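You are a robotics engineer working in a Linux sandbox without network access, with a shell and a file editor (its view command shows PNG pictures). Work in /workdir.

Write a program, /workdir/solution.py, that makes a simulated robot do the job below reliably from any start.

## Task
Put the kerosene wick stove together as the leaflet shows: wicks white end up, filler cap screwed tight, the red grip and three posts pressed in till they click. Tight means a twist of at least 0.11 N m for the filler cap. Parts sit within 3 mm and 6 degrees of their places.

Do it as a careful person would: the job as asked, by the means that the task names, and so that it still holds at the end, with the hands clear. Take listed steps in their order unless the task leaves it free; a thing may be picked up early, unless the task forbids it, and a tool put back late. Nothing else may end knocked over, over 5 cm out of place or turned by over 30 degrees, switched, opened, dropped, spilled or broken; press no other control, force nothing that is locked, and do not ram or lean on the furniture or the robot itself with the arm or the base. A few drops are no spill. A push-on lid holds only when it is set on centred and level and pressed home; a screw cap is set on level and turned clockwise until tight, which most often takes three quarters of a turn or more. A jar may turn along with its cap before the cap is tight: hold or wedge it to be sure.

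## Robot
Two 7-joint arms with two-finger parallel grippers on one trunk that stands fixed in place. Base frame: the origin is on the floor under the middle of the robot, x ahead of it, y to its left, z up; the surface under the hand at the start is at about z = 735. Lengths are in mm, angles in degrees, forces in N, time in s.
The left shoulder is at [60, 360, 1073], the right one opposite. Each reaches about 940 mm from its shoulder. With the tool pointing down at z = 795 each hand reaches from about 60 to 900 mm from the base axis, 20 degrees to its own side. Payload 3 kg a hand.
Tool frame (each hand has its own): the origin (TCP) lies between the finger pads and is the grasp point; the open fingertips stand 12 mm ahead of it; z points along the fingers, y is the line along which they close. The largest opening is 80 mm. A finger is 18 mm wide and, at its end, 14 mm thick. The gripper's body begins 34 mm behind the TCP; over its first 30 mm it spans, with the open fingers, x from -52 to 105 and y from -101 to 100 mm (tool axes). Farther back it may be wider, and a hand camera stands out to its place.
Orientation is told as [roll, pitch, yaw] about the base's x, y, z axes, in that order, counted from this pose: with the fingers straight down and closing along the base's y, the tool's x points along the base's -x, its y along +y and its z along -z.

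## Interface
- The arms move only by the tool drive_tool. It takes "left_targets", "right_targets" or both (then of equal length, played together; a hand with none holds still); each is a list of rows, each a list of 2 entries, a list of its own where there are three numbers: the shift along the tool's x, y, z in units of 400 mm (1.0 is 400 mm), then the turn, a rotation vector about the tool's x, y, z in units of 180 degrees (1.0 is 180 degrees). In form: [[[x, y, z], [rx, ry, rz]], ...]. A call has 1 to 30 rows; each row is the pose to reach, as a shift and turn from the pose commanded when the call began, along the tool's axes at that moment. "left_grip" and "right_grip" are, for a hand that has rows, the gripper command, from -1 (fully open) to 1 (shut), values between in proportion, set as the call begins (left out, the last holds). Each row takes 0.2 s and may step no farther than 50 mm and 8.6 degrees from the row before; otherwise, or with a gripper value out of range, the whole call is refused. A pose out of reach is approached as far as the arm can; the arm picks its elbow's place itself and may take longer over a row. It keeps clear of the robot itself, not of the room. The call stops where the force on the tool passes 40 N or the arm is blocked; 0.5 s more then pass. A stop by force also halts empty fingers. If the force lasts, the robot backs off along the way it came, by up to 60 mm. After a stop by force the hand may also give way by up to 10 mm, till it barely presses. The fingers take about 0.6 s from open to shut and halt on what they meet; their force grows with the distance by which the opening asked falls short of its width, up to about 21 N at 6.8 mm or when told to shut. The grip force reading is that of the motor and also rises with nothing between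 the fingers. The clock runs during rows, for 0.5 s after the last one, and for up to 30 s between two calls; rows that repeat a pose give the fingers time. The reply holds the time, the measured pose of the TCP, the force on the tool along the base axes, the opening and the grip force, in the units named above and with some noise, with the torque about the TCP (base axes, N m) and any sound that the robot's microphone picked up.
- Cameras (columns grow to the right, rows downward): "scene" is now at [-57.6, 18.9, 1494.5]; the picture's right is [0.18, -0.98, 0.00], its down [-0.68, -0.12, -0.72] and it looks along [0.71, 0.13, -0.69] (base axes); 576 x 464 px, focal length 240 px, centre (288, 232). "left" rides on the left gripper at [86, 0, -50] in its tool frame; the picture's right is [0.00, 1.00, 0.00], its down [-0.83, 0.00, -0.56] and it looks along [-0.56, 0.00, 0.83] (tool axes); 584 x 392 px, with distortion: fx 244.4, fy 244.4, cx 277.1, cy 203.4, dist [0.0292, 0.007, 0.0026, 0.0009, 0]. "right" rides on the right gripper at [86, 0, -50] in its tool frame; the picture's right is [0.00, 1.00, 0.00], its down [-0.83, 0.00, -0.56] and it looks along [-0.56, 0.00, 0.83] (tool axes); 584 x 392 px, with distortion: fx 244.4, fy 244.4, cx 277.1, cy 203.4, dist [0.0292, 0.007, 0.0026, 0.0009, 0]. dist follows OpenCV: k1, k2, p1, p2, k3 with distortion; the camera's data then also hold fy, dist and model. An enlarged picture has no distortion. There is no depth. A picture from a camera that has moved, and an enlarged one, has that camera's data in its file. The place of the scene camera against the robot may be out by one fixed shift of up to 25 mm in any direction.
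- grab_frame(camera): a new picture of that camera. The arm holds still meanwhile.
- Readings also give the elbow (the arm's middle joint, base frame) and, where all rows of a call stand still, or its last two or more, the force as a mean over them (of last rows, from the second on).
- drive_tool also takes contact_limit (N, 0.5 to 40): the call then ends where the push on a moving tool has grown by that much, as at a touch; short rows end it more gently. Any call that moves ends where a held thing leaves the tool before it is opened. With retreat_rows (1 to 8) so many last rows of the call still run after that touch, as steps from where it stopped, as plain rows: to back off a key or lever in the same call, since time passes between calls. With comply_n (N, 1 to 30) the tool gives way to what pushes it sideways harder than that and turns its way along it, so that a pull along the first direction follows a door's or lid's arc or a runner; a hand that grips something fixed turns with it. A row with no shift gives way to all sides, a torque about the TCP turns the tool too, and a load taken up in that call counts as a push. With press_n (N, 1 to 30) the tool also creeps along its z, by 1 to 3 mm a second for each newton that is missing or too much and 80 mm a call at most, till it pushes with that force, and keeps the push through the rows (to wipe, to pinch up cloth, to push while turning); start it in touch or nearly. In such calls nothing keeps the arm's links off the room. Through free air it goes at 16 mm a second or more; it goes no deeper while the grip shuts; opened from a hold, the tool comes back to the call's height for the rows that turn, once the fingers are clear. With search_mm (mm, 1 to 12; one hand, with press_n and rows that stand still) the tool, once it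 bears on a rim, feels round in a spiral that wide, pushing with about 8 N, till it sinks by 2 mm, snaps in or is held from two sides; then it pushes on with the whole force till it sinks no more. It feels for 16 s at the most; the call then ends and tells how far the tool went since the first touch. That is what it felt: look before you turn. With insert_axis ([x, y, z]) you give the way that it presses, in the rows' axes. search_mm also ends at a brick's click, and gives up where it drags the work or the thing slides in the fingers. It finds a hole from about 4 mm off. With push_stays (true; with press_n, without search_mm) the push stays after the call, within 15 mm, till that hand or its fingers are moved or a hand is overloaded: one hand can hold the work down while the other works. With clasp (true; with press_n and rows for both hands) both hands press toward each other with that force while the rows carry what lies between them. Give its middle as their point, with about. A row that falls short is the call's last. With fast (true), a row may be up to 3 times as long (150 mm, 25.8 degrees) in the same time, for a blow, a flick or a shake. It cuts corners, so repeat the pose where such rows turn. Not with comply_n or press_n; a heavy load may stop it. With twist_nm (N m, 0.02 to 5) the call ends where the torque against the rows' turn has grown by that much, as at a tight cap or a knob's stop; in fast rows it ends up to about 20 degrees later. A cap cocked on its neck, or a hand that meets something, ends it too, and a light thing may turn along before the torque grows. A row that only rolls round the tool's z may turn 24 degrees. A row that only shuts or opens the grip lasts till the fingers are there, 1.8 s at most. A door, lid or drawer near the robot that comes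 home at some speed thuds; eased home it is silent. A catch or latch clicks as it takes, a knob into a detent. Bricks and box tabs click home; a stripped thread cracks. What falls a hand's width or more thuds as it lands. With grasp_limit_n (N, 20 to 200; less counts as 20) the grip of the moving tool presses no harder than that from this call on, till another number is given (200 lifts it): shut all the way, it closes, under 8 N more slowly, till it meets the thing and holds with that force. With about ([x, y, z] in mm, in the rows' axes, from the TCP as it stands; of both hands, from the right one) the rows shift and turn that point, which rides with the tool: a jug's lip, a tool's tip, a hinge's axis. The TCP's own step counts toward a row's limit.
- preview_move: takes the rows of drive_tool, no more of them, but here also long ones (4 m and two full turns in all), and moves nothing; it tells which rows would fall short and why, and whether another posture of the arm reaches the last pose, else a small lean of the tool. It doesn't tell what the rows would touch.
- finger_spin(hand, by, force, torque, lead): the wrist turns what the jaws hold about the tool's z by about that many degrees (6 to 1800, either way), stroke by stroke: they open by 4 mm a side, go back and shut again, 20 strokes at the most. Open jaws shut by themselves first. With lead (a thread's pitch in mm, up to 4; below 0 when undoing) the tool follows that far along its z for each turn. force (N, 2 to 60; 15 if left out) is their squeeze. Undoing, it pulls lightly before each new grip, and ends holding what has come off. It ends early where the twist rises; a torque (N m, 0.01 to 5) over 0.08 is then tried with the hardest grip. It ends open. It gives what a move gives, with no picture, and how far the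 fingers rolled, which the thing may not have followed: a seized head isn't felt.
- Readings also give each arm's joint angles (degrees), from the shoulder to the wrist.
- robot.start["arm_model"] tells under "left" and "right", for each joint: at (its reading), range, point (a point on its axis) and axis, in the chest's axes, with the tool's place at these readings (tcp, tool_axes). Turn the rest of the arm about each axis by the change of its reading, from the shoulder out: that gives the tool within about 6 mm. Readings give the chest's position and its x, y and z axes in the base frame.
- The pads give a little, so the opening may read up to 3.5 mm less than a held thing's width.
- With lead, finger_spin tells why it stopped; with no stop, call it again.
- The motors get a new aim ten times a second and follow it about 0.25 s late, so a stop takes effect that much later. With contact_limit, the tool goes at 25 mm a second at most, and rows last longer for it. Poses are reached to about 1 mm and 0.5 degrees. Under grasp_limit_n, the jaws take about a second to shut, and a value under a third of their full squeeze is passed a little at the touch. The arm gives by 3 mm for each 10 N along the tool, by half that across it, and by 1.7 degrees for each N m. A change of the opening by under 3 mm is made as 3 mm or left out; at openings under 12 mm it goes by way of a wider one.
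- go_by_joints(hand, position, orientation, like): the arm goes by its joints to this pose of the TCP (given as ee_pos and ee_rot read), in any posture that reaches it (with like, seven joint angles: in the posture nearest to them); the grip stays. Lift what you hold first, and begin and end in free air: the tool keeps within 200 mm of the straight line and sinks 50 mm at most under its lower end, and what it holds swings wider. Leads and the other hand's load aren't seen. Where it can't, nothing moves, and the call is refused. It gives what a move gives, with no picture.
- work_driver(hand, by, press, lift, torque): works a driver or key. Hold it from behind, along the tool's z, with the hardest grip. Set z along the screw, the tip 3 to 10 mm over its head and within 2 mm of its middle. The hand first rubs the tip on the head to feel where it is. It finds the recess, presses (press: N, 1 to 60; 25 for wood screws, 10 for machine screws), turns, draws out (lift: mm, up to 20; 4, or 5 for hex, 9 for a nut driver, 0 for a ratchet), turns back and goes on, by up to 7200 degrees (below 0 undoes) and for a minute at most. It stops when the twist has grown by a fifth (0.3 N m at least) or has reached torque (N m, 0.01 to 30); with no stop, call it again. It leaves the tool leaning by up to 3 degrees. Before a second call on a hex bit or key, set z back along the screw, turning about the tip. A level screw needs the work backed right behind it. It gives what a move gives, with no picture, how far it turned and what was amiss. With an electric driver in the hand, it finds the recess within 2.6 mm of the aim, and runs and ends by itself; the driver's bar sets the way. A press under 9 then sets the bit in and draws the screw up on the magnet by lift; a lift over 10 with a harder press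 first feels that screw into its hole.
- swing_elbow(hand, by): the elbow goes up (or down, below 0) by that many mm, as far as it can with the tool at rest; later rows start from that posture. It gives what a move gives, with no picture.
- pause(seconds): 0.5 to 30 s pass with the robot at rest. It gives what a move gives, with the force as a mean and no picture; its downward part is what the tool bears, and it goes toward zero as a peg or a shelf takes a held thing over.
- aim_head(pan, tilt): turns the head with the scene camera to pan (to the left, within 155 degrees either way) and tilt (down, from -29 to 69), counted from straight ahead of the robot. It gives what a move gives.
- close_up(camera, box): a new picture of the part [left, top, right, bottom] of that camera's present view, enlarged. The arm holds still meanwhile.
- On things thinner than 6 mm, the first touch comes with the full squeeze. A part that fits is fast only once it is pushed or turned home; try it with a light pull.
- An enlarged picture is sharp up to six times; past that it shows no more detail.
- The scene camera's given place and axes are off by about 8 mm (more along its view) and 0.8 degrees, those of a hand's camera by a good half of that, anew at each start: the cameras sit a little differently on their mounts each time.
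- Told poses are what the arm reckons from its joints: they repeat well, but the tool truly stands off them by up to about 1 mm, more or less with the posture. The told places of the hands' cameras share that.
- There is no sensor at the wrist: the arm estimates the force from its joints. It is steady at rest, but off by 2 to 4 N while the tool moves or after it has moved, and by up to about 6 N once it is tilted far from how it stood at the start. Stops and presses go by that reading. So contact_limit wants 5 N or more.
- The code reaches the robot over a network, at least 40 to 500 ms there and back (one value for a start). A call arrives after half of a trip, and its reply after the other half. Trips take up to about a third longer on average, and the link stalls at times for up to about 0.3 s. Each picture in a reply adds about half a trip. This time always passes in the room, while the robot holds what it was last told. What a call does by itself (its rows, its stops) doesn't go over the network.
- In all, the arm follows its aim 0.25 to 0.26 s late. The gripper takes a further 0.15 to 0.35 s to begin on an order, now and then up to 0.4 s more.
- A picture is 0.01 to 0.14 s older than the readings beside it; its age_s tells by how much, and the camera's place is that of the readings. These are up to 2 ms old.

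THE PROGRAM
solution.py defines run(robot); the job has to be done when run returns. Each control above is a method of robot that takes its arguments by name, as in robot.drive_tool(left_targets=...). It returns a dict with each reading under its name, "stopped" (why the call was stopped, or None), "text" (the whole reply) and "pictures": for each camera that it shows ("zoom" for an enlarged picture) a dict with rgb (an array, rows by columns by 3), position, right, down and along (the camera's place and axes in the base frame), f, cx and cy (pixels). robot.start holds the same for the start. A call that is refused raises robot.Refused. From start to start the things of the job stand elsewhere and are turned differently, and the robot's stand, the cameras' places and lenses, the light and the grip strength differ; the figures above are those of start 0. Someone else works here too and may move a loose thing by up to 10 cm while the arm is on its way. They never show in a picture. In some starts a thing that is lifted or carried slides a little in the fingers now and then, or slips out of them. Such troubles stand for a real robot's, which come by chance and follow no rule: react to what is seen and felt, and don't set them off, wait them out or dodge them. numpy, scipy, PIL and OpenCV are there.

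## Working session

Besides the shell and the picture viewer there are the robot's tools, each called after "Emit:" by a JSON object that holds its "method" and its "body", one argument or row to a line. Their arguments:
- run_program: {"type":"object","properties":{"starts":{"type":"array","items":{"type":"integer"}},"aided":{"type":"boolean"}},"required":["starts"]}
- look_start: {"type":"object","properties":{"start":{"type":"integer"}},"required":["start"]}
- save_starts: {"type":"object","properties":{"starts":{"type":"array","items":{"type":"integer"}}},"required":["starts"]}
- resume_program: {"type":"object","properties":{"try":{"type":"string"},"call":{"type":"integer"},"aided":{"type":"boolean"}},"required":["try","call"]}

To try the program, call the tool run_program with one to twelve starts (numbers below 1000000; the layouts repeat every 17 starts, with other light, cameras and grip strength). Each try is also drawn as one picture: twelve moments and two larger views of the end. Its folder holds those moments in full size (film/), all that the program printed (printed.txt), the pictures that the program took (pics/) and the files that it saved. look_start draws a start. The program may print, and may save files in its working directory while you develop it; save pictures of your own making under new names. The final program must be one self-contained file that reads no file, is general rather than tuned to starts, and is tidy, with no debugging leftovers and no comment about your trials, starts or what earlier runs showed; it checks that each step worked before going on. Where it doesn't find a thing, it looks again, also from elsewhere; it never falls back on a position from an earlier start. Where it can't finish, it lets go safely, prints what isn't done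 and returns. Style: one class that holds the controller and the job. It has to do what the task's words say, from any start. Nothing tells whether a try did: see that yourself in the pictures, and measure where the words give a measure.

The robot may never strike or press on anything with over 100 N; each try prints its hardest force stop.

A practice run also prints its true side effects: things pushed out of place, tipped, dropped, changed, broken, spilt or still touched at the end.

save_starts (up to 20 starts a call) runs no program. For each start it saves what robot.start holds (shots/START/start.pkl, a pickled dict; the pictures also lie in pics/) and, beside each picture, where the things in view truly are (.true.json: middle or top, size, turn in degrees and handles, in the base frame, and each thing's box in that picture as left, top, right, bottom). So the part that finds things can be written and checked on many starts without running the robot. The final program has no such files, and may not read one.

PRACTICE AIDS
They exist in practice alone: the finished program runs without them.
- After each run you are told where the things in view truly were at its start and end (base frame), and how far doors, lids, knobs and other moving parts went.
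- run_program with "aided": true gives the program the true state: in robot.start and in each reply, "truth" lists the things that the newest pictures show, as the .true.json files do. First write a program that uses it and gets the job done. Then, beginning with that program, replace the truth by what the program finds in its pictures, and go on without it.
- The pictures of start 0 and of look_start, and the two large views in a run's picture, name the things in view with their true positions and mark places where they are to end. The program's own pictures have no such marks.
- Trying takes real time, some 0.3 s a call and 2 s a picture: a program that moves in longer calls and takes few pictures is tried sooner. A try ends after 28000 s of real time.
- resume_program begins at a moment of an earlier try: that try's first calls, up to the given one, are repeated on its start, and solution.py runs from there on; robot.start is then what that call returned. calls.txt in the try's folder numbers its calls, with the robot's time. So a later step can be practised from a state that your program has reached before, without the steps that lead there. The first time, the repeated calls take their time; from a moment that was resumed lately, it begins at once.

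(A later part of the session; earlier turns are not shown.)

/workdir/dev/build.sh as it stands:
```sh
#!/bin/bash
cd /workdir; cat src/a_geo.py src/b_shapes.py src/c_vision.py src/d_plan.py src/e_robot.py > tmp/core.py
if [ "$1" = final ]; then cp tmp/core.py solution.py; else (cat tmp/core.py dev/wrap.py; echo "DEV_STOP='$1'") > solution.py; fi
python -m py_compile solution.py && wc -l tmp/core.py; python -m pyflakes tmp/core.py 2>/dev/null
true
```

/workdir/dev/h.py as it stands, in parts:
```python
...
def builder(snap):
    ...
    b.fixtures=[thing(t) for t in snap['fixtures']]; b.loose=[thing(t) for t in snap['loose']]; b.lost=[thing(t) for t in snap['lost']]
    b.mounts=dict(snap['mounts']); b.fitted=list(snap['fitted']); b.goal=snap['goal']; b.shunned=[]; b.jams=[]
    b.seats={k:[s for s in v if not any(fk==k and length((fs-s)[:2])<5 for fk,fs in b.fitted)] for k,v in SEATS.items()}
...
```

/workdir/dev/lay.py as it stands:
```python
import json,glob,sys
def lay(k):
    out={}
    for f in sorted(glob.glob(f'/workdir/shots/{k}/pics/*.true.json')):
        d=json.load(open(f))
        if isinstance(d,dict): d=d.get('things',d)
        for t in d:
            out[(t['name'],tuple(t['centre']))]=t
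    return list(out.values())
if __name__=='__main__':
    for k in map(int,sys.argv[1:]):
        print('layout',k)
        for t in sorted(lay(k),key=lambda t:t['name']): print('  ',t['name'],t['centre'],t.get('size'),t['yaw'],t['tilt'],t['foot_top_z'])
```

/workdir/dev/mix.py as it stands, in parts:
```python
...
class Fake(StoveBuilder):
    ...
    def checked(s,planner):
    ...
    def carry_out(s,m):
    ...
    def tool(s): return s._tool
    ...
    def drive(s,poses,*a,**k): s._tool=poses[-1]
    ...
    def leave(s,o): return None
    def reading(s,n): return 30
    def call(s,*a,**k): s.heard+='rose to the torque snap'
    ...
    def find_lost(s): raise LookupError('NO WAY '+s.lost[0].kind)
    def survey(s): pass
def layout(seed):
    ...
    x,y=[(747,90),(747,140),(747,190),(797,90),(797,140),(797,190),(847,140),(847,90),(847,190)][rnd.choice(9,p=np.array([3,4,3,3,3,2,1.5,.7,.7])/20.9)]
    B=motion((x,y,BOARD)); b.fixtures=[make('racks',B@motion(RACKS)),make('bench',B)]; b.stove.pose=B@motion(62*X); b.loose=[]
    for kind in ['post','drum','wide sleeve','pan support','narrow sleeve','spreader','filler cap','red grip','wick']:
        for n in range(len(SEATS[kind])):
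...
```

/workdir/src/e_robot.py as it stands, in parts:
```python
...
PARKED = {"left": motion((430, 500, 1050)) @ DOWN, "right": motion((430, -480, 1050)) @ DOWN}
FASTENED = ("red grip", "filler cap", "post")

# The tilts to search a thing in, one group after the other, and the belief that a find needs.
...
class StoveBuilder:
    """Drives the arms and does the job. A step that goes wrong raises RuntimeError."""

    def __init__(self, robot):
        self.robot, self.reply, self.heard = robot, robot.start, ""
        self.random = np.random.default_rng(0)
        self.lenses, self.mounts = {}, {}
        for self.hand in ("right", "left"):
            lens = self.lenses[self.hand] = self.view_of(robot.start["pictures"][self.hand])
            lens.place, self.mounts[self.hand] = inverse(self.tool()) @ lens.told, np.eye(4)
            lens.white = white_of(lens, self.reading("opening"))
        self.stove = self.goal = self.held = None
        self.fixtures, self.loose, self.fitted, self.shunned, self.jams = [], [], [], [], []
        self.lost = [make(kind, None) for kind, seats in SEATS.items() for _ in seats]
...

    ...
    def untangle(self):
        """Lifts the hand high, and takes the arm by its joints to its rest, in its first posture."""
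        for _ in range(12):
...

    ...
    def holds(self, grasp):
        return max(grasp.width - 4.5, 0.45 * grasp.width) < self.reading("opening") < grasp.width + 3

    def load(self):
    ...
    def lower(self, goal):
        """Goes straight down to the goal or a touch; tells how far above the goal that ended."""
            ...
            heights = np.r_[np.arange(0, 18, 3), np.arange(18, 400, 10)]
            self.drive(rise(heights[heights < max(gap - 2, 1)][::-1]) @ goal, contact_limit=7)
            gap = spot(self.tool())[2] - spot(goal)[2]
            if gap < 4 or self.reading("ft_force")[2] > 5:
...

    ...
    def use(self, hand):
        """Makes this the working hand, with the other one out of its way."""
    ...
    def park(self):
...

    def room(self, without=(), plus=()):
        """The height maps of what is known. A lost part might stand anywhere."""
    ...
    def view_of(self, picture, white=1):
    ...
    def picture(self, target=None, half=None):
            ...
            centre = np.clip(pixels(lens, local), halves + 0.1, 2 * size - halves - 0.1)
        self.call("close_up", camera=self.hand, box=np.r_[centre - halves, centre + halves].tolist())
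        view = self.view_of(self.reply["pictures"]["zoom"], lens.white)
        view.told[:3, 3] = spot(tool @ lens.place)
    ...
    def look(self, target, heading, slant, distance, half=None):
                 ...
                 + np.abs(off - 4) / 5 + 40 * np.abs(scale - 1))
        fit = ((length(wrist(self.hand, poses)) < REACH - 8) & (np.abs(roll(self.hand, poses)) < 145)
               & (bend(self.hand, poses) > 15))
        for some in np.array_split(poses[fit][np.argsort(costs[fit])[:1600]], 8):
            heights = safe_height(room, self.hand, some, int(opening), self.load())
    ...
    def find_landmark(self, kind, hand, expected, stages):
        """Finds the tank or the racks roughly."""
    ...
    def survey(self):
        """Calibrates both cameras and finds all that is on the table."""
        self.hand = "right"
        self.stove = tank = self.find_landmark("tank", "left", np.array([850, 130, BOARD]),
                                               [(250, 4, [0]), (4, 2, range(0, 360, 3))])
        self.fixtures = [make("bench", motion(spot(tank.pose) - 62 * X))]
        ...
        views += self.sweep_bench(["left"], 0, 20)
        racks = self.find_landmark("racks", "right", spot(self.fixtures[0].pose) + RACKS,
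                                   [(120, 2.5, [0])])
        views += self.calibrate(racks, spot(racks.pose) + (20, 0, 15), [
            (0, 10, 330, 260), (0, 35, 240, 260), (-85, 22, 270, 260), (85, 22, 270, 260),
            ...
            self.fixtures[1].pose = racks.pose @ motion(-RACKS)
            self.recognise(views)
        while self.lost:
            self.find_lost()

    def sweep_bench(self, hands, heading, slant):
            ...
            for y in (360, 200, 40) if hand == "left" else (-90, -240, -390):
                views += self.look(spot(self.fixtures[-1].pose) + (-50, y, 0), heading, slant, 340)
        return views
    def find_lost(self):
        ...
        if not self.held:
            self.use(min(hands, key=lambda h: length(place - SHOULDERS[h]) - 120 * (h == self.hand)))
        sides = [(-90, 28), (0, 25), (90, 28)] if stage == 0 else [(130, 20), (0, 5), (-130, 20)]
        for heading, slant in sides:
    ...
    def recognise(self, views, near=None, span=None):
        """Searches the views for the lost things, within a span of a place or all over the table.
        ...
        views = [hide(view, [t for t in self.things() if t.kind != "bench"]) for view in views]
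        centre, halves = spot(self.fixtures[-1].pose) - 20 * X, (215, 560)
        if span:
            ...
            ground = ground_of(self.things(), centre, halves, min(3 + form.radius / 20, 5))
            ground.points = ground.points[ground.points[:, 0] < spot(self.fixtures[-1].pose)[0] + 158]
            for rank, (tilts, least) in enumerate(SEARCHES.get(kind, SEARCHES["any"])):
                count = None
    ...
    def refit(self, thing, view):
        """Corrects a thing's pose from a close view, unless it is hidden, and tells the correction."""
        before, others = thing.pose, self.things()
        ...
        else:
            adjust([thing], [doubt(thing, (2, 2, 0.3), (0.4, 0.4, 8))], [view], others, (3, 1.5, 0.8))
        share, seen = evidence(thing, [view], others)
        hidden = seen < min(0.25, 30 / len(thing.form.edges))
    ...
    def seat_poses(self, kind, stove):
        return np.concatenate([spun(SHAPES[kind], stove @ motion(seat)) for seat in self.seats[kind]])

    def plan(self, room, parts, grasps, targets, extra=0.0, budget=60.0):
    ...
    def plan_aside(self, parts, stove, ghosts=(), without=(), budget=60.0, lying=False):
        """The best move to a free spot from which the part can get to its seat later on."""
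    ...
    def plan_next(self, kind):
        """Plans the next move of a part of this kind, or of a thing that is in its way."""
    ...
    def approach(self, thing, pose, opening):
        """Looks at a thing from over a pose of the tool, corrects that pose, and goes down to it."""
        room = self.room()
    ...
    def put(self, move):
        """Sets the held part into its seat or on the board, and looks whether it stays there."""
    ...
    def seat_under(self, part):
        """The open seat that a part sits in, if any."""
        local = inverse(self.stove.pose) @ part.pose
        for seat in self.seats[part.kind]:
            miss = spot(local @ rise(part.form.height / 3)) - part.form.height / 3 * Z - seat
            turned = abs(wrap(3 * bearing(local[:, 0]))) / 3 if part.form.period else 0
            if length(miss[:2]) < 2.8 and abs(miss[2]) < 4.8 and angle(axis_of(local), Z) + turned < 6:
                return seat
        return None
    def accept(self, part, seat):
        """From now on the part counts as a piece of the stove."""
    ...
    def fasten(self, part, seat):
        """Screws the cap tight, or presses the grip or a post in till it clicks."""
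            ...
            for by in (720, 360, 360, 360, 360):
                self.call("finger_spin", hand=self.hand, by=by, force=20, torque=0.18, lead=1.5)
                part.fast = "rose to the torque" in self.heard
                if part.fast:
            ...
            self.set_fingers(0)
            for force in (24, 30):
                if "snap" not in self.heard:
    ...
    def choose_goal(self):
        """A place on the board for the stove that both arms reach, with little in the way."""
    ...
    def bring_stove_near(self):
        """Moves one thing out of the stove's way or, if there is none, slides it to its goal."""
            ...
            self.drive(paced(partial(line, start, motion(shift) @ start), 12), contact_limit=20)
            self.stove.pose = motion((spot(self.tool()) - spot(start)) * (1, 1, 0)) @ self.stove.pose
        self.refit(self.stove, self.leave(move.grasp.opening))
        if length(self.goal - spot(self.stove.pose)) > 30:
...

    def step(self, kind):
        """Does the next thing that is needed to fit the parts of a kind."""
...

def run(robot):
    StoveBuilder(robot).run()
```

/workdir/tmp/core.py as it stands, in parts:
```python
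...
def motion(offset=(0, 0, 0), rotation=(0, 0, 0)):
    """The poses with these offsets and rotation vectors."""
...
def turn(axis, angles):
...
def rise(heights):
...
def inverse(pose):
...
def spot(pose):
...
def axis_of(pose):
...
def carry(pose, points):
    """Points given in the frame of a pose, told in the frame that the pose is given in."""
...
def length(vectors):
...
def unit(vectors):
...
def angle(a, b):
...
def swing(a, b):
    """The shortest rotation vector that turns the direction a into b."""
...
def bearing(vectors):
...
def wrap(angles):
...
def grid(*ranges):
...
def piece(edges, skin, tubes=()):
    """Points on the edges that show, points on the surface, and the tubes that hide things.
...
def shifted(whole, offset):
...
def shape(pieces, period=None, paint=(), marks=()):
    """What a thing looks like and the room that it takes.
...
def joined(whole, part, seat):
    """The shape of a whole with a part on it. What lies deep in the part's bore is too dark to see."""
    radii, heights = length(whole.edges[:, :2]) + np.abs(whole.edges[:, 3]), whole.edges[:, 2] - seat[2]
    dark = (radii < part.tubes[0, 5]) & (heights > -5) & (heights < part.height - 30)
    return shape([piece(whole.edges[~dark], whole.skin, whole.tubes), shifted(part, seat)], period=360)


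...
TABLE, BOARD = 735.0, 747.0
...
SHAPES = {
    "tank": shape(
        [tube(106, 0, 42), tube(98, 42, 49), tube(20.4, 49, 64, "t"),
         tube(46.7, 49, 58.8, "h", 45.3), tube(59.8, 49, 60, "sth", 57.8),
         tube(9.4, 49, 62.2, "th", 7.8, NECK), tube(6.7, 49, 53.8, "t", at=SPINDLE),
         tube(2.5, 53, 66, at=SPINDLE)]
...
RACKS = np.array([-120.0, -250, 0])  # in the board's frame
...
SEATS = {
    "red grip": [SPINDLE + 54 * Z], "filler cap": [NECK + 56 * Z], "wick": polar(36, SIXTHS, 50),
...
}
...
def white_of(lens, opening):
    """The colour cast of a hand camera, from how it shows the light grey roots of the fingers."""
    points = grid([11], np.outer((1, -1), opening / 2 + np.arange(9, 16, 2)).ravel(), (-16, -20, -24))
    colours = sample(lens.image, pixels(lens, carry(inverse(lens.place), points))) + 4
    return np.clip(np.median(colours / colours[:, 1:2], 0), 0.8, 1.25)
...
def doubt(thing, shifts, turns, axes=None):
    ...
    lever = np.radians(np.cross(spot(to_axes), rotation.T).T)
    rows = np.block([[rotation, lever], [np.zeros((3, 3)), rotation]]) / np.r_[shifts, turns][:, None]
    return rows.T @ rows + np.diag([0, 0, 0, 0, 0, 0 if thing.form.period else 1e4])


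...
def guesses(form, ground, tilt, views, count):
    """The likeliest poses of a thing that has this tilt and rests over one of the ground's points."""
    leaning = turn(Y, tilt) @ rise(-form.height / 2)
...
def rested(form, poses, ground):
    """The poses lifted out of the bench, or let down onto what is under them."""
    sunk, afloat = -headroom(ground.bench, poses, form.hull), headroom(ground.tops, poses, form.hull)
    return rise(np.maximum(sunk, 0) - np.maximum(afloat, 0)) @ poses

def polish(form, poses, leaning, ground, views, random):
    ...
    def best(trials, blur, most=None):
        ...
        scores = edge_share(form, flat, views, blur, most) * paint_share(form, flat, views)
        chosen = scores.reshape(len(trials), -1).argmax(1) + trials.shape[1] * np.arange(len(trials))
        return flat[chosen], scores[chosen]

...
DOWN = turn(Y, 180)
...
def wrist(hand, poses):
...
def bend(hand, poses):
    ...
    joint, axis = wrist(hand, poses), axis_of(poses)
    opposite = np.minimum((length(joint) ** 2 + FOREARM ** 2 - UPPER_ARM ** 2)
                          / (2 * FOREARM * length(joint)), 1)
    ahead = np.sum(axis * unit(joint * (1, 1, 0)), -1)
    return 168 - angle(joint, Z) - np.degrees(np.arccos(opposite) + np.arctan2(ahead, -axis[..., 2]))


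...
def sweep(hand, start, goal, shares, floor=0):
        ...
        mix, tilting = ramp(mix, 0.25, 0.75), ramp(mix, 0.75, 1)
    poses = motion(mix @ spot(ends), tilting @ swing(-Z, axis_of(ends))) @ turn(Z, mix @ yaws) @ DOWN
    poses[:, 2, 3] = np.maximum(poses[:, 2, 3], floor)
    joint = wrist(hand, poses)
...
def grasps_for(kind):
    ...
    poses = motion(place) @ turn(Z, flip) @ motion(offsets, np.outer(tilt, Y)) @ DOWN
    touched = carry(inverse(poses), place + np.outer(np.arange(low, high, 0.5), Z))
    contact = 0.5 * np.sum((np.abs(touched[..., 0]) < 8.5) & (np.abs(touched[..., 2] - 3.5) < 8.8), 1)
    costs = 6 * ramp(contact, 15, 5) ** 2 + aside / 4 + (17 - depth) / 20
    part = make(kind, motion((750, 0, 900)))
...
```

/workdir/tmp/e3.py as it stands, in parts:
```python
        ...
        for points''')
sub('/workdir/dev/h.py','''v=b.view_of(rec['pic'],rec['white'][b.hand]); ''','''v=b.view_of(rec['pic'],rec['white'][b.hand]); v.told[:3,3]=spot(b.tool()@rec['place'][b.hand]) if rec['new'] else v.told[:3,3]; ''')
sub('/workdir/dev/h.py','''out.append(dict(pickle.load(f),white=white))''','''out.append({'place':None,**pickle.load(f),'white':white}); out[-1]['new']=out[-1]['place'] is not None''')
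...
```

```bash
cd /workdir && grep -l Traceback runs/0[12]*/log.txt | tr '\n' ' '; echo; python - <<'E'
import sys; sys.path.insert(0,'dev'); from ed import *
# shapes
sub(B,'''    """The shape of a whole with a part on it. What lies deep in the part's bore is too dark to see."""
    radii, heights = length(whole.edges[:, :2]) + np.abs(whole.edges[:, 3]), whole.edges[:, 2] - seat[2]
''','''    """The shape of a whole with a part on it. Deep in the part's bore it is too dark for edges."""
    radii = length(whole.edges[:, :2]) + np.abs(whole.edges[:, 3])
    heights = whole.edges[:, 2] - seat[2]
''')
sub(B,'''    return shape([piece(whole.edges[~dark], whole.skin, whole.tubes), shifted(part, seat)], period=360)
''','''    rest = piece(whole.edges[~dark], whole.skin, whole.tubes)
    return shape([rest, shifted(part, seat)], period=360)
''')
# vision
sub(C,'''    points = grid([11], np.outer((1, -1), opening / 2 + np.arange(9, 16, 2)).ravel(), (-16, -20, -24))
''','''    across = opening / 2 + np.arange(9, 16, 2)
    points = grid([11], np.r_[across, -across], (-16, -20, -24))
''')
sub(C,'''    rows = np.block([[rotation, lever], [np.zeros((3, 3)), rotation]]) / np.r_[shifts, turns][:, None]
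''','''    rows = np.block([[rotation, lever], [np.zeros((3, 3)), rotation]])
    rows /= np.r_[shifts, turns][:, None]
''')
sub(C,'''"""The likeliest poses of a thing that has this tilt and rests over one of the ground's points."""''','''"""The likeliest poses of a thing that has this tilt and rests on the ground."""''')
sub(C,'''    sunk, afloat = -headroom(ground.bench, poses, form.hull), headroom(ground.tops, poses, form.hull)
''','''    sunk = -headroom(ground.bench, poses, form.hull)
    afloat = headroom(ground.tops, poses, form.hull)
''')
sub(C,'''        chosen = scores.reshape(len(trials), -1).argmax(1) + trials.shape[1] * np.arange(len(trials))
''','''        chosen = scores.reshape(len(trials), -1).argmax(1) + np.arange(0, len(flat), len(trials[0]))
''')
# plan
sub(D,'''    opposite = np.minimum((length(joint) ** 2 + FOREARM ** 2 - UPPER_ARM ** 2)
                          / (2 * FOREARM * length(joint)), 1)
    ahead = np.sum(axis * unit(joint * (1, 1, 0)), -1)
    return 168 - angle(joint, Z) - np.degrees(np.arccos(opposite) + np.arctan2(ahead, -axis[..., 2]))
''','''    cosine = (length(joint) ** 2 + FOREARM ** 2 - UPPER_ARM ** 2) / (2 * FOREARM * length(joint))
    lean = np.arctan2(np.sum(axis * unit(joint * (1, 1, 0)), -1), -axis[..., 2])
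    return 168 - angle(joint, Z) - np.degrees(np.arccos(np.minimum(cosine, 1)) + lean)
''')
sub(D,'''    poses = motion(mix @ spot(ends), tilting @ swing(-Z, axis_of(ends))) @ turn(Z, mix @ yaws) @ DOWN
''','''    leans = tilting @ swing(-Z, axis_of(ends))
    poses = motion(mix @ spot(ends), leans) @ turn(Z, mix @ yaws) @ DOWN
''')
sub(D,'''    touched = carry(inverse(poses), place + np.outer(np.arange(low, high, 0.5), Z))
    contact = 0.5 * np.sum((np.abs(touched[..., 0]) < 8.5) & (np.abs(touched[..., 2] - 3.5) < 8.8), 1)
''','''    x, _, z = carry(inverse(poses), place + np.outer(np.arange(low, high, 0.5), Z)).T
    contact = 0.5 * np.sum((np.abs(x) < 8.5) & (np.abs(z - 3.5) < 8.8), 0)
''')
# robot
sub(E,'''FASTENED = ("red grip", "filler cap", "post")
''','''TABLE_MIDDLE = np.array([850, 130, BOARD])  # where the search for the tank begins
FASTENED = ("red grip", "filler cap", "post")
TOUCH_FORCE, CLICK_FORCES = 7, (24, 30)  # N
CAP_TORQUE, CAP_PITCH = 0.18, 1.5  # N m, mm
''')
sub(E,'''    """Drives the arms and does the job. A step that goes wrong raises RuntimeError."""
''','''    """Drives the arms and does the job.

    Every part is lost (to be searched for), loose, held or fitted. A step that goes wrong raises
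    RuntimeError; the next one is planned from what is known then, away from the shunned poses of
    the tool and from the jams, which are places where the held part wouldn't go down.
    """
''')
sub(E,'''        for self.hand in ("right", "left"):
            lens = self.lenses[self.hand] = self.view_of(robot.start["pictures"][self.hand])
            lens.place, self.mounts[self.hand] = inverse(self.tool()) @ lens.told, np.eye(4)
''','''        for hand in ("left", "right"):
            self.hand, self.mounts[hand] = hand, np.eye(4)
            lens = self.lenses[hand] = self.view_of(robot.start["pictures"][hand])
            lens.place = inverse(self.tool()) @ lens.told
''')
sub(E,'''"""Lifts the hand high, and takes the arm by its joints to its rest, in its first posture."""''','''"""Lifts the hand high, and parks the arm by its joints, in its first posture."""''')
sub(E,'''        return max(grasp.width - 4.5, 0.45 * grasp.width) < self.reading("opening") < grasp.width + 3
''','''        width = grasp.width
        return max(width - 4.5, 0.45 * width) < self.reading("opening") < width + 3
''')
sub(E,'''        self.call("close_up", camera=self.hand, box=np.r_[centre - halves, centre + halves].tolist())
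''','''        corners = np.r_[centre - halves, centre + halves]
        self.call("close_up", camera=self.hand, box=corners.tolist())
''')
sub(E,'''        fit = ((length(wrist(self.hand, poses)) < REACH - 8) & (np.abs(roll(self.hand, poses)) < 145)
               & (bend(self.hand, poses) > 15))
''','''        fit = ((length(wrist(self.hand, poses)) < REACH - 8) & (bend(self.hand, poses) > 15)
               & (np.abs(roll(self.hand, poses)) < 145))
''')
sub(E,'''            self.use(min(hands, key=lambda h: length(place - SHOULDERS[h]) - 120 * (h == self.hand)))
''','''            near, far = (length(place - SHOULDERS[hand]) for hand in hands)
            self.use(hands[int(near > far + 120)])
''')
sub(E,'''            ground.points = ground.points[ground.points[:, 0] < spot(self.fixtures[-1].pose)[0] + 158]
''','''            ground.points = ground.points[ground.points[:, 0] < self.board_middle()[0] + 158]
''')
sub(E,'''spot(self.fixtures[-1].pose) - 20 * X''','''self.board_middle() - 20 * X''')
sub(E,'''spot(self.fixtures[-1].pose) + (-50, y, 0)''','''self.board_middle() + (-50, y, 0)''')
sub(E,'''        racks = self.find_landmark("racks", "right", spot(self.fixtures[0].pose) + RACKS,
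                                   [(120, 2.5, [0])])
''','''        racks = self.find_landmark("racks", "right", self.board_middle() + RACKS, [(120, 2.5, [0])])
''')
sub(E,'''    def room(self, without=(), plus=()):''','''    def board_middle(self):
        return spot(self.fixtures[-1].pose)

    def room(self, without=(), plus=()):''')
sub(E,'''        self.hand = "right"
        self.stove = tank = self.find_landmark("tank", "left", np.array([850, 130, BOARD]),
''','''        self.stove = tank = self.find_landmark("tank", "left", TABLE_MIDDLE,
''')
sub(E,'''"""Calibrates both cameras and finds all that is on the table."""''','''"""Calibrates both cameras and looks over all that is on the table."""''')
sub(E,'''            self.recognise(views)
        while self.lost:
            self.find_lost()
''','''            self.recognise(views)
        self.surveyed = True
''')
sub(E,'''        self.stove = self.goal = self.held = None
''','''        self.surveyed, self.stove, self.goal, self.held = False, None, None, None
''')
sub(E,'''"""Corrects a thing's pose from a close view, unless it is hidden, and tells the correction."""''','''"""Corrects a thing's pose from a close view, unless it is hidden; tells the correction."""''')
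sub(E,'''            adjust([thing], [doubt(thing, (2, 2, 0.3), (0.4, 0.4, 8))], [view], others, (3, 1.5, 0.8))
''','''            known = doubt(thing, (2, 2, 0.3), (0.4, 0.4, 8))
            adjust([thing], [known], [view], others, (3, 1.5, 0.8))
''')
sub(E,'''        return np.concatenate([spun(SHAPES[kind], stove @ motion(seat)) for seat in self.seats[kind]])
''','''        poses = stove @ motion(self.seats[kind])
        return np.concatenate([spun(SHAPES[kind], pose) for pose in poses])
''')
sub(E,'''"""Looks at a thing from over a pose of the tool, corrects that pose, and goes down to it."""''','''"""Looks at a thing from over a pose of the tool, corrects the pose and goes down to it."""''')
sub(E,'''        for seat in self.seats[part.kind]:
            miss = spot(local @ rise(part.form.height / 3)) - part.form.height / 3 * Z - seat
            turned = abs(wrap(3 * bearing(local[:, 0]))) / 3 if part.form.period else 0
            if length(miss[:2]) < 2.8 and abs(miss[2]) < 4.8 and angle(axis_of(local), Z) + turned < 6:
''','''        foot = spot(local @ rise(part.form.height / 3)) - part.form.height / 3 * Z
        turned = abs(wrap(3 * bearing(local[:, 0]))) / 3 if part.form.period else 0
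        for seat in self.seats[part.kind] if angle(axis_of(local), Z) + turned < 6 else ():
            if length((foot - seat)[:2]) < 2.8 and abs(foot[2] - seat[2]) < 4.8:
''')
sub(E,'''            self.stove.pose = motion((spot(self.tool()) - spot(start)) * (1, 1, 0)) @ self.stove.pose
''','''            slid = (spot(self.tool()) - spot(start)) * (1, 1, 0)
            self.stove.pose = motion(slid) @ self.stove.pose
''')
sub(E,'''            self.drive(rise(heights[heights < max(gap - 2, 1)][::-1]) @ goal, contact_limit=7)
''','''            way = rise(heights[heights < max(gap - 2, 1)][::-1]) @ goal
            self.drive(way, contact_limit=TOUCH_FORCE)
''')
sub(E,'''                self.call("finger_spin", hand=self.hand, by=by, force=20, torque=0.18, lead=1.5)
''','''                self.call("finger_spin", hand=self.hand, by=by, force=20, torque=CAP_TORQUE,
                          lead=CAP_PITCH)
''')
sub(E,"for force in (24, 30):","for force in CLICK_FORCES:")
cut(E,"    def step(self, kind):","def run(robot):",'''    def advance(self, kind):
        """Makes fast a part of this kind that sits in its seat, or else brings one nearer to it."""
        for part in [part for part in self.loose if part.kind == kind]:
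            seat = self.seat_under(part)
            if seat is not None:
                if kind in FASTENED and not part.fast:
                    self.fasten(part, seat)
                else:
                    self.accept(part, seat)
                self.shunned = []
                return
        if length(self.goal - spot(self.stove.pose)) > 30:
            self.bring_stove_near()
        else:
            self.carry_out(self.checked(lambda: self.plan_next(kind)))

    def step(self, kind):
        """Does the next thing that is needed to fit the parts of a kind."""
        if not self.surveyed:
            self.survey()
        elif self.lost:
            self.find_lost()
        elif self.goal is None:
            self.goal = self.choose_goal()
        else:
            self.advance(kind)

    def assemble(self):
        for kind, seats in SEATS.items():
            trouble = f"the {kind} doesn't get to its place"
            for _ in range(24 + 6 * len(seats)):
                if self.seats[kind]:
                    try:
                        self.step(kind)
                    except (RuntimeError, ValueError, self.robot.Refused) as setback:
                        trouble = setback
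            if self.seats[kind]:
                raise RuntimeError(trouble)

    def let_go(self):
        """Sets down whatever is still in the hand, and takes both hands away."""
        self.lost = []
        if self.held:
            with suppress(Exception):
                self.put(self.checked(lambda: self.plan_aside([self.held], self.stove.pose)))
        if self.held:
            with suppress(Exception):
                self.lower(rise(TABLE - spot(self.tool())[2]) @ self.tool())
                self.leave(self.held.grasp.opening)
        for hand in sorted(SHOULDERS, key=lambda other: other != self.hand):
            self.hand = hand
            with suppress(Exception):
                self.park()

    def run(self):
        try:
            self.assemble()
            print("The stove is put together.")
        except Exception as trouble:
            missing = [f"{len(seats)} x {kind}" for kind, seats in self.seats.items() if seats]
            print(f"Stopped: {trouble}. Not fitted: {', '.join(missing)}.")
        self.let_go()


''')
sub('dev/h.py',"b.shunned=[]; b.jams=[]","b.shunned=[]; b.jams=[]; b.surveyed=True")
sub('dev/mix.py',"b.loose=[]\n","b.loose=[]; b.goal=None\n")
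E
dev/build.sh ""; awk 'length>100 {print FILENAME":"FNR": "$0}' src/*.py; cat tmp/mix0.txt tmp/mix1.txt | cut -c1-200
```

```text
runs/016_start12/log.txt runs/016_start6/log.txt runs/017_start12/log.txt runs/022_start34/log.txt 
1685 tmp/core.py
```

```bash
cd /workdir && for r in 016_start12 016_start6 017_start12 022_start34; do grep -A40 Traceback runs/$r/log.txt | grep -B3 "Error" | tail -4 | cut -c1-160; done; cat tmp/mix0.txt tmp/mix1.txt | cut -c1-200; ps aux | grep mix.py | head -3
```

```text
  File "solution.py", line 804, in reading
    return np.array(self.reply[f"{self.hand}_{name}"], float)
                    ~~~~~~~~~~^^^^^^^^^^^^^^^^^^^^^^^
KeyError: 'left_opening'
  File "solution.py", line 804, in reading
    return np.array(self.reply[f"{self.hand}_{name}"], float)
                    ~~~~~~~~~~^^^^^^^^^^^^^^^^^^^^^^^
KeyError: 'left_opening'
    ~~~~~~~~~~~~~~^^^^^^^
  File "solution.py", line 1072, in find_lost
    raise LookupError(f"the {self.lost[0].kind} can't be found")
LookupError: the wick can't be found
           ~^^^^^^^^^^^^^
  File "solution.py", line 989, in travel
    raise RuntimeError(f"the {self.hand} arm fell short")
RuntimeError: the left arm fell short
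agent     9466  0.0  0.0   4320  2680 ?        S    15:13   0:00 grep mix.py
```

```bash
cd /workdir && python - <<'E'
import re,glob,numpy as np
o={}
for f in glob.glob('runs/02[3-7]_*/log.txt'):
    for m in re.finditer(r'accept ([a-z ]+) \[.*?\] off\[(.*?)\]',open(f).read()):
        v=np.array(m[2].split(),float); o.setdefault(m[1],[]).append((np.hypot(*v[:2]),v[2]))
for k,v in o.items():
    v=np.array(v); print('%-14s n%3d xy: med %.1f p90 %.1f top'%(k,len(v),np.median(v[:,0]),np.percentile(v[:,0],90)),np.sort(v[:,0])[-5:].round(1),'z',v[:,1].min(),v[:,1].max())
E
grep -h "refit #[0-9]* spreader \[[0-9. -]* 87[0-9]" runs/02[4-7]_*/log.txt | sed 's/  */ /g' | cut -c1-150 | head -30
```

```text
red grip       n 23 xy: med 0.6 p90 1.4 top [1.2 1.4 1.4 1.4 4.5] z -0.0 0.3
filler cap     n 23 xy: med 0.5 p90 0.8 top [0.7 0.7 0.8 0.8 1.6] z -0.1 -0.0
wick           n135 xy: med 0.5 p90 0.9 top [1.2 1.4 1.4 1.9 2.7] z -1.0 0.3
narrow sleeve  n 21 xy: med 0.8 p90 2.1 top [1.2 1.9 2.1 2.3 2.5] z -0.3 0.2
wide sleeve    n 21 xy: med 0.7 p90 1.3 top [0.8 1.1 1.3 1.4 1.6] z -0.8 0.0
drum           n 21 xy: med 0.8 p90 1.5 top [1.1 1.3 1.5 1.5 1.7] z -0.5 0.2
spreader       n 21 xy: med 0.6 p90 1.5 top [1.2 1.4 1.5 1.7 1.7] z -0.2 0.0
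post           n 63 xy: med 1.2 p90 2.3 top [2.4 2.5 2.7 2.8 3.2] z -1.0 0.2
pan support    n 21 xy: med 0.5 p90 0.7 top [0.7 0.7 0.7 0.7 0.8] z -0.1 0.3
 654 116 refit #296 spreader [699.1 108.4 873.0|t2@91] d[-0.5 0.2 -0. ] a1.8 ev0.41/1.00
 670 112 refit #274 spreader [719.8 143.0 873.0|t0@-165] d[ 0.2 -0.2 -0. ] a0.2 ev0.76/1.00
 890 189 refit #346 spreader [714.6 145.6 872.9|t0@-65] d[ 0.3 -0.6 -0.1] a0.5 ev0.62/1.00
 762 131 refit #331 spreader [738.0 154.3 873.0|t0@175] d[-0.7 -0.9 0. ] a0.4 ev0.48/1.00
 842 176 refit #317 spreader [707.6 153.8 873.0|t0@-89] d[-0.3 -0. -0. ] a0.3 ev0.54/1.00
 807 138 refit #334 spreader [690.8 72.7 873.0|t1@116] d[-0.1 0.1 -0. ] a1.4 ev0.55/1.00
 606 77 refit #282 spreader [738.8 138.9 872.9|t1@-75] d[ 0.1 0.3 -0.1] a0.5 ev0.69/1.00
 796 100 refit #309 spreader [739.9 81.7 872.9|t0@-56] d[-0.2 -0.8 -0. ] a0.4 ev0.63/1.00
 589 89 refit #282 spreader [688.0 102.3 872.9|t0@-87] d[ 0.5 -0. -0.1] a0.5 ev0.68/1.00
 751 120 refit #322 spreader [740.3 148.1 872.9|t0@3] d[ 1.6 0.7 -0.1] a0.5 ev0.67/1.00
 826 103 refit #339 spreader [739.9 80.8 873.0|t1@112] d[-0.2 -0.9 0. ] a1.4 ev0.54/1.00
 721 100 refit #294 spreader [709.0 152.3 872.9|t1@-72] d[ 1.5 -1. -0.1] a0.6 ev0.70/1.00
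 1354 302 refit #544 spreader [743.5 120.1 872.9|t1@-89] d[ 0.2 -0.5 -0.1] a0.6 ev0.59/1.00
 952 134 refit #435 spreader [686.8 103.0 873.0|t0@-123] d[-0.5 -0.1 -0. ] a0.4 ev0.59/1.00
 886 121 refit #412 spreader [739.6 139.6 872.9|t1@104] d[ 0.2 0.9 -0.1] a1.1 ev0.55/1.00
 964 131 refit #428 spreader [788.2 112.9 872.9|t1@-33] d[ 1.3 -1. -0.1] a0.5 ev0.74/0.95
 1111 185 refit #491 spreader [739.5 58.8 872.9|t0@-54] d[ 0.4 -0.1 -0.1] a0.1 ev0.72/1.00
 1275 231 refit #457 spreader [705.5 154.3 872.9|t0@-135] d[-1. -0.5 -0.1] a0.1 ev0.57/1.00
 1249 197 refit #492 spreader [708.0 152.2 872.9|t0@-88] d[ 0.7 0.9 -0.2] a0.2 ev0.63/1.00
 1095 158 refit #428 spreader [720.3 149.3 872.9|t0@-24] d[ 1.4 0.3 -0.1] a0.0 ev0.67/1.00
 1200 173 refit #459 spreader [690.3 103.6 873.0|t0@-126] d[ 0.3 -0.2 -0. ] a0.0 ev0.71/1.00
```

```bash
cd /workdir && grep -h "finger_spin" runs/02[4-7]_*/log.txt | sed 's/  */ /g' | cut -c1-330 | sed 's/^.*finger_spin//' | head -24; cat tmp/mix0.txt tmp/mix1.txt | cut -c1-200
```

```text
 {'by': 720} [613.3 108.3 822.9] F[-1.1 -2. -0.5] op42.1 fingers rolled: 720.0 | strokes: 6
 {'by': 360} [613.2 107.7 821.5] F[-0.4 -0.3 0.1] op42.1 fingers rolled: 318.0 | strokes: 5 | stopped: the twist at the wrist rose to the torque asked for
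 {'by': 720} [633.2 141.6 823.2] F[-0.3 -2.5 0.7] op43.3 fingers rolled: 720.0 | strokes: 5
 {'by': 360} [632.9 142.1 822.3] F[ 0.2 -1.6 0.4] op42.2 fingers rolled: 311.0 | strokes: 4 | stopped: the twist at the wrist rose to the torque asked for
 {'by': 720} [626.1 145.6 822.6] F[-1.8 -0.8 0.6] op43.8 fingers rolled: 720.0 | strokes: 6
 {'by': 360} [626.4 145.7 821.5] F[-0.4 -1.5 0. ] op43.4 fingers rolled: 360.0 | strokes: 4
 {'by': 360} [626.6 145.7 821.5] F[-2.4 -1.4 1.3] op42.0 fingers rolled: 2.0 | strokes: 2 | stopped: the twist at the wrist rose to the torque asked for
 {'by': 720} [652. 151.1 821.6] F[ 1.1 1.4 -0.9] op43.9 fingers rolled: 720.0 | strokes: 6
 {'by': 360} [651.7 150.8 819.9] F[ 0.6 0.1 -0.6] op43.7 fingers rolled: 318.0 | strokes: 5 | stopped: the twist at the wrist rose to the torque asked for
 {'by': 720} [620.7 143.2 821.5] F[-0.1 -1.5 1.3] op44.0 fingers rolled: 720.0 | strokes: 5
 {'by': 360} [621.2 143.2 819.5] F[0. 0.4 0.5] op43.2 fingers rolled: 360.0 | strokes: 3
 {'by': 360} [621.4 143.1 822.4] F[ 1.4 -0.3 0.2] op42.2 fingers rolled: 1.0 | strokes: 2 | stopped: the twist at the wrist rose to the torque asked for
 {'by': 720} [601. 74.4 823.5] F[-2.1 -1.6 -0.8] op43.2 fingers rolled: 720.0 | strokes: 6
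 {'by': 360} [600.6 74.7 822.3] F[-1.1 -0.6 -1.1] op42.2 fingers rolled: 360.0 | strokes: 4
 {'by': 360} [600.7 74.7 822.1] F[-2. -0.6 -2.7] op42.2 fingers rolled: 2.0 | strokes: 2 | stopped: the twist at the wrist rose to the torque asked for
 {'by': 720} [652.2 137.8 822.9] F[ 0.5 0.6 -0.1] op43.9 fingers rolled: 720.0 | strokes: 6
 {'by': 360} [652.1 138. 821.9] F[ 0.1 0.1 -0.9] op43.2 fingers rolled: 333.0 | strokes: 5 | stopped: the twist at the wrist rose to the torque asked for
 {'by': 720} [652.7 84.7 821.7] F[-0.8 0.4 -0.8] op42.3 fingers rolled: 720.0 | strokes: 6
 {'by': 360} [652.5 85. 820.2] F[-0.3 -0.5 -0.6] op42.7 fingers rolled: 349.0 | strokes: 5 | stopped: the twist at the wrist rose to the torque asked for
 {'by': 720} [600.5 100.9 823.5] F[-0.2 0. -0.8] op43.5 fingers rolled: 720.0 | strokes: 5
 {'by': 360} [600.7 101. 823.6] F[-1. 0.9 0.6] op43.0 fingers rolled: 327.0 | strokes: 4 | stopped: the twist at the wrist rose to the torque asked for
 {'by': 720} [652.3 148. 822.3] F[0.9 0.8 0.2] op43.9 fingers rolled: 720.0 | strokes: 6
 {'by': 360} [652.6 148.5 821.9] F[ 1. 1.8 -0.8] op43.9 fingers rolled: 360.0 | strokes: 4
 {'by': 360} [652.6 148.6 822.1] F[ 0.9 -0.1 0.5] op43.2 fingers rolled: 2.0 | strokes: 2 | stopped: the twist at the wrist rose to the torque asked for
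100 [797. 190.] ok 20 worst35 151s fiL~ reL_35 reL_31 drL~ reL23
```

Emit:
{"method": "run_program", "body": {
  "starts": [108,114,113,110,104,109]
}}

```text
start 108: the program ran to its end; ended at 1033 s after 447 calls; force stops 0; side effects: none; picture: runs/028_start108/film.png
truly, at the start (base frame, mm): wick tube middle [575.0, -104.0, 754.0], turned 159.0 degrees; wick tube middle [642.0, -129.0, 770.0], turned 3.0 degrees; wick tube middle [747.0, -68.0, 770.0], turned -9.0 degrees; wick tube middle [656.0, -74.0, 770.0], turned 102.0 degrees; wick tube middle [668.0, -315.0, 747.0], turned 53.0 degrees; wick tube middle [648.0, -170.0, 770.0], turned -69.0 degrees; narrow pierced sleeve middle [757.0, 330.0, 789.0], turned -90.0 degrees; wide pierced sleeve middle [837.0, -258.0, 792.0], turned -50.0 degrees; burner drum middle [834.0, -94.0, 801.0], turned -92.0 degrees; flame spreader middle [660.0, 325.0, 760.0], turned 87.0 degrees; pan support middle [631.0, 504.0, 757.0], turned 94.0 degrees; filler cap middle [628.0, 217.0, 756.0], turned 35.0 degrees; wick raiser grip middle [566.0, 165.0, 747.0], turned 82.0 degrees; stove post middle [677.0, -125.0, 814.0], turned -90.0 degrees; stove post middle [677.0, -170.0, 814.0], turned -90.0 degrees; stove post middle [677.0, -215.0, 814.0], turned -90.0 degrees
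truly, at the end (base frame, mm): wick tube middle [653.0, 102.0, 820.0], turned 163.0 degrees; wick tube middle [670.0, 135.0, 820.0], turned 51.0 degrees; wick tube middle [705.0, 137.0, 820.0], turned 53.0 degrees; wick tube middle [709.0, 74.0, 820.0], turned 135.0 degrees; narrow pierced sleeve middle [690.0, 105.0, 839.0], turned -107.0 degrees; wide pierced sleeve middle [688.0, 105.0, 842.0], turned -44.0 degrees; burner drum middle [689.0, 105.0, 851.0], turned -75.0 degrees; flame spreader middle [689.0, 106.0, 886.0], turned 68.0 degrees; pan support middle [689.0, 105.0, 929.0], turned 34.0 degrees; filler cap middle [602.0, 100.0, 807.0], turned -36.0 degrees; wick raiser grip middle [737.0, 32.0, 811.0], turned -82.0 degrees; stove post middle [643.0, 175.0, 864.0], turned -96.0 degrees; stove post middle [773.0, 110.0, 864.0], turned -28.0 degrees; stove post middle [651.0, 30.0, 864.0], turned -70.0 degrees
The stove is put together.

start 114: the program ran to its end; ended at 922 s after 403 calls; force stops 0; side effects: none; picture: runs/028_start114/film.png
truly, at the start (base frame, mm): wick tube middle [664.0, -41.0, 770.0], turned -139.0 degrees; wick tube middle [549.0, -36.0, 741.0], turned -89.0 degrees; wick tube middle [548.0, 26.0, 741.0], turned -91.0 degrees; wick tube middle [682.0, -14.0, 770.0], turned -2.0 degrees; wick tube middle [701.0, -196.0, 770.0], turned -15.0 degrees; narrow pierced sleeve middle [732.0, 412.0, 789.0], turned 23.0 degrees; wide pierced sleeve middle [827.0, -271.0, 789.0], turned 70.0 degrees; burner drum middle [792.0, -25.0, 801.0], turned -90.0 degrees; flame spreader middle [612.0, 365.0, 760.0], turned -162.0 degrees; pan support middle [634.0, 561.0, 757.0], turned -89.0 degrees; filler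 cap middle [611.0, 231.0, 756.0], turned -179.0 degrees; wick raiser grip middle [560.0, 103.0, 747.0], turned 82.0 degrees; stove post middle [677.0, -75.0, 814.0], turned -90.0 degrees; stove post middle [677.0, -120.0, 814.0], turned -90.0 degrees; stove post middle [677.0, -165.0, 814.0], turned -90.0 degrees; stove work board middle [747.0, 190.0, 753.0], turned -90.0 degrees
truly, at the end (base frame, mm): wick tube middle [744.0, 153.0, 820.0], turned 180.0 degrees; wick tube middle [724.0, 183.0, 820.0], turned -55.0 degrees; wick tube middle [673.0, 147.0, 820.0], turned -3.0 degrees; wick tube middle [688.0, 179.0, 820.0], turned 47.0 degrees; narrow pierced sleeve middle [709.0, 150.0, 839.0], turned 1.0 degrees; wide pierced sleeve middle [708.0, 150.0, 842.0], turned 90.0 degrees; burner drum middle [709.0, 150.0, 851.0], turned -74.0 degrees; flame spreader middle [708.0, 150.0, 886.0], turned 177.0 degrees; pan support middle [709.0, 150.0, 929.0], turned -86.0 degrees; filler cap middle [622.0, 143.0, 807.0], turned -148.0 degrees; wick raiser grip middle [757.0, 78.0, 811.0], turned -20.0 degrees; stove post middle [661.0, 219.0, 864.0], turned -75.0 degrees; stove post middle [792.0, 156.0, 864.0], turned -69.0 degrees; stove post middle [672.0, 74.0, 864.0], turned -71.0 degrees
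The stove is put together.

start 113: the program ran to its end; ended at 864 s after 408 calls; force stops 0; side effects: none; picture: runs/028_start113/film.png
truly, at the start (base frame, mm): wick tube middle [660.0, -38.0, 770.0], turned 168.0 degrees; wick tube middle [604.0, 29.0, 770.0], turned -159.0 degrees; wick tube middle [686.0, -88.0, 770.0], turned -93.0 degrees; wick tube middle [584.0, -10.0, 770.0], turned 8.0 degrees; wick tube middle [635.0, -160.0, 770.0], turned -156.0 degrees; wick tube middle [677.0, -255.0, 770.0], turned -155.0 degrees; narrow pierced sleeve middle [757.0, 330.0, 789.0], turned -90.0 degrees; wide pierced sleeve middle [879.0, -289.0, 790.0], turned -10.0 degrees; burner drum middle [792.0, -75.0, 801.0], turned -90.0 degrees; flame spreader middle [658.0, 325.0, 760.0], turned -173.0 degrees; pan support middle [638.0, 481.0, 757.0], turned -79.0 degrees; filler cap middle [627.0, 180.0, 756.0], turned -90.0 degrees; wick raiser grip middle [583.0, 195.0, 757.0], turned 134.0 degrees; stove post middle [677.0, -125.0, 814.0], turned -90.0 degrees; stove post middle [677.0, -170.0, 814.0], turned -90.0 degrees; stove post middle [677.0, -215.0, 814.0], turned -90.0 degrees
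truly, at the end (base frame, mm): wick tube middle [719.0, 140.0, 820.0], turned -175.0 degrees; wick tube middle [685.0, 77.0, 820.0], turned -153.0 degrees; wick tube middle [684.0, 140.0, 820.0], turned -111.0 degrees; wick tube middle [738.0, 109.0, 820.0], turned 21.0 degrees; wick tube middle [719.0, 77.0, 820.0], turned -140.0 degrees; wick tube middle [666.0, 108.0, 820.0], turned 65.0 degrees; narrow pierced sleeve middle [703.0, 109.0, 839.0], turned -106.0 degrees; wide pierced sleeve middle [701.0, 109.0, 842.0], turned 20.0 degrees; burner drum middle [702.0, 107.0, 851.0], turned -74.0 degrees; flame spreader middle [703.0, 108.0, 886.0], turned 172.0 degrees; pan support middle [703.0, 108.0, 929.0], turned -90.0 degrees; filler cap middle [615.0, 108.0, 807.0], turned -126.0 degrees; wick raiser grip middle [746.0, 33.0, 811.0], turned 126.0 degrees; stove post middle [660.0, 36.0, 864.0], turned -76.0 degrees; stove post middle [786.0, 109.0, 864.0], turned -50.0 degrees; stove post middle [660.0, 181.0, 864.0], turned -63.0 degrees
The stove is put together.

start 110: the program ran to its end; ended at 1006 s after 472 calls; force stops 0; side effects: none; picture: runs/028_start110/film.png
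truly, at the start (base frame, mm): wick tube middle [730.0, -133.0, 770.0], turned -177.0 degrees; wick tube middle [735.0, -88.0, 770.0], turned -114.0 degrees; wick tube middle [742.0, -29.0, 770.0], turned 166.0 degrees; wick tube middle [665.0, -39.0, 758.0], turned -51.0 degrees; wick tube middle [678.0, -150.0, 770.0], turned -163.0 degrees; wick tube middle [729.0, -274.0, 770.0], turned 176.0 degrees; narrow pierced sleeve middle [857.0, 330.0, 789.0], turned -90.0 degrees; wide pierced sleeve middle [918.0, -286.0, 792.0], turned 156.0 degrees; burner drum middle [929.0, -131.0, 801.0], turned 0.0 degrees; flame spreader middle [718.0, 285.0, 760.0], turned -76.0 degrees; pan support middle [854.0, 480.0, 757.0], turned -96.0 degrees; filler cap middle [727.0, 180.0, 756.0], turned -90.0 degrees; wick raiser grip middle [699.0, 130.0, 757.0], turned -163.0 degrees; stove post middle [777.0, -125.0, 814.0], turned -90.0 degrees; stove post middle [777.0, -170.0, 814.0], turned -90.0 degrees; stove post middle [777.0, -215.0, 814.0], turned -90.0 degrees
truly, at the end (base frame, mm): wick tube middle [772.0, 176.0, 820.0], turned -113.0 degrees; wick tube middle [807.0, 113.0, 820.0], turned -94.0 degrees; wick tube middle [771.0, 114.0, 820.0], turned 173.0 degrees; wick tube middle [755.0, 146.0, 820.0], turned -33.0 degrees; wick tube middle [808.0, 175.0, 820.0], turned -139.0 degrees; wick tube middle [826.0, 144.0, 820.0], turned 114.0 degrees; narrow pierced sleeve middle [790.0, 144.0, 839.0], turned -91.0 degrees; wide pierced sleeve middle [791.0, 145.0, 842.0], turned -167.0 degrees; burner drum middle [792.0, 144.0, 851.0], turned 3.0 degrees; flame spreader middle [789.0, 145.0, 886.0], turned -84.0 degrees; pan support middle [791.0, 144.0,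 929.0], turned -91.0 degrees; filler cap middle [703.0, 146.0, 807.0], turned -97.0 degrees; wick raiser grip middle [832.0, 68.0, 811.0], turned -132.0 degrees; stove post middle [750.0, 218.0, 864.0], turned -110.0 degrees; stove post middle [874.0, 142.0, 864.0], turned 165.0 degrees; stove post middle [747.0, 72.0, 864.0], turned -64.0 degrees
The stove is put together.

start 104: the program ran to its end; ended at 988 s after 426 calls; force stops 0; side effects: none; picture: runs/028_start104/film.png
truly, at the start (base frame, mm): wick tube middle [632.0, -164.0, 770.0], turned -94.0 degrees; wick tube middle [562.0, -45.0, 758.0], turned 123.0 degrees; wick tube middle [638.0, -39.0, 770.0], turned 155.0 degrees; wick tube middle [565.0, -110.0, 758.0], turned -73.0 degrees; wick tube middle [649.0, -206.0, 770.0], turned -147.0 degrees; wick tube middle [550.0, -7.0, 741.0], turned -87.0 degrees; narrow pierced sleeve middle [728.0, 272.0, 789.0], turned 21.0 degrees; wide pierced sleeve middle [811.0, -258.0, 792.0], turned 2.0 degrees; burner drum middle [792.0, -125.0, 801.0], turned -90.0 degrees; flame spreader middle [638.0, 290.0, 760.0], turned -23.0 degrees; pan support middle [751.0, 453.0, 757.0], turned -107.0 degrees; filler cap middle [628.0, 138.0, 756.0], turned 149.0 degrees; wick raiser grip middle [550.0, 207.0, 747.0], turned -115.0 degrees; stove post middle [677.0, -175.0, 814.0], turned -90.0 degrees; stove post middle [677.0, -220.0, 814.0], turned -90.0 degrees; stove post middle [677.0, -265.0, 814.0], turned -90.0 degrees
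truly, at the end (base frame, mm): wick tube middle [708.0, 111.0, 820.0], turned -74.0 degrees; wick tube middle [724.0, 79.0, 820.0], turned 139.0 degrees; wick tube middle [670.0, 50.0, 820.0], turned 162.0 degrees; wick tube middle [653.0, 83.0, 820.0], turned -56.0 degrees; wick tube middle [672.0, 113.0, 820.0], turned 62.0 degrees; narrow pierced sleeve middle [689.0, 81.0, 839.0], turned 2.0 degrees; wide pierced sleeve middle [689.0, 80.0, 842.0], turned 30.0 degrees; burner drum middle [689.0, 81.0, 851.0], turned -60.0 degrees; flame spreader middle [690.0, 81.0, 886.0], turned -44.0 degrees; pan support middle [690.0, 81.0, 929.0], turned -93.0 degrees; filler cap middle [602.0, 85.0, 807.0], turned 158.0 degrees; wick raiser grip middle [729.0, 3.0, 811.0], turned -161.0 degrees; stove post middle [773.0, 77.0, 864.0], turned 178.0 degrees; stove post middle [650.0, 155.0, 864.0], turned -62.0 degrees; stove post middle [643.0, 10.0, 864.0], turned -67.0 degrees
The stove is put together.

start 109: the program ran to its end; ended at 931 s after 419 calls; force stops 0; side effects: none; picture: runs/028_start109/film.png
truly, at the start (base frame, mm): wick tube middle [599.0, 27.0, 741.0], turned -95.0 degrees; wick tube middle [739.0, -33.0, 770.0], turned 98.0 degrees; wick tube middle [744.0, 0.0, 770.0], turned -116.0 degrees; wick tube middle [599.0, -89.0, 741.0], turned 91.0 degrees; wick tube middle [712.0, -198.0, 770.0], turned 81.0 degrees; wick tube middle [618.0, -213.0, 758.0], turned -58.0 degrees; narrow pierced sleeve middle [807.0, 380.0, 789.0], turned -90.0 degrees; wide pierced sleeve middle [839.0, -219.0, 792.0], turned 117.0 degrees; burner drum middle [842.0, -25.0, 801.0], turned -90.0 degrees; flame spreader middle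 [701.0, 396.0, 760.0], turned 67.0 degrees; pan support middle [784.0, 556.0, 757.0], turned -99.0 degrees; filler cap middle [664.0, 218.0, 756.0], turned -134.0 degrees; wick raiser grip middle [657.0, 272.0, 757.0], turned -99.0 degrees; stove post middle [727.0, -75.0, 814.0], turned -90.0 degrees; stove post middle [727.0, -120.0, 814.0], turned -90.0 degrees; stove post middle [727.0, -165.0, 814.0], turned -90.0 degrees
truly, at the end (base frame, mm): wick tube middle [706.0, 156.0, 820.0], turned 17.0 degrees; wick tube middle [777.0, 169.0, 820.0], turned 58.0 degrees; wick tube middle [764.0, 135.0, 820.0], turned -115.0 degrees; wick tube middle [754.0, 196.0, 820.0], turned 126.0 degrees; wick tube middle [718.0, 190.0, 820.0], turned 89.0 degrees; narrow pierced sleeve middle [742.0, 162.0, 839.0], turned -104.0 degrees; wide pierced sleeve middle [742.0, 163.0, 842.0], turned 128.0 degrees; burner drum middle [742.0, 162.0, 851.0], turned -76.0 degrees; flame spreader middle [742.0, 163.0, 886.0], turned 50.0 degrees; pan support middle [743.0, 163.0, 929.0], turned -81.0 degrees; filler cap middle [655.0, 149.0, 807.0], turned -126.0 degrees; wick raiser grip middle [796.0, 95.0, 811.0], turned -95.0 degrees; stove post middle [824.0, 176.0, 864.0], turned -66.0 degrees; stove post middle [688.0, 228.0, 864.0], turned -86.0 degrees; stove post middle [711.0, 84.0, 864.0], turned -76.0 degrees
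The stove is put together.
```

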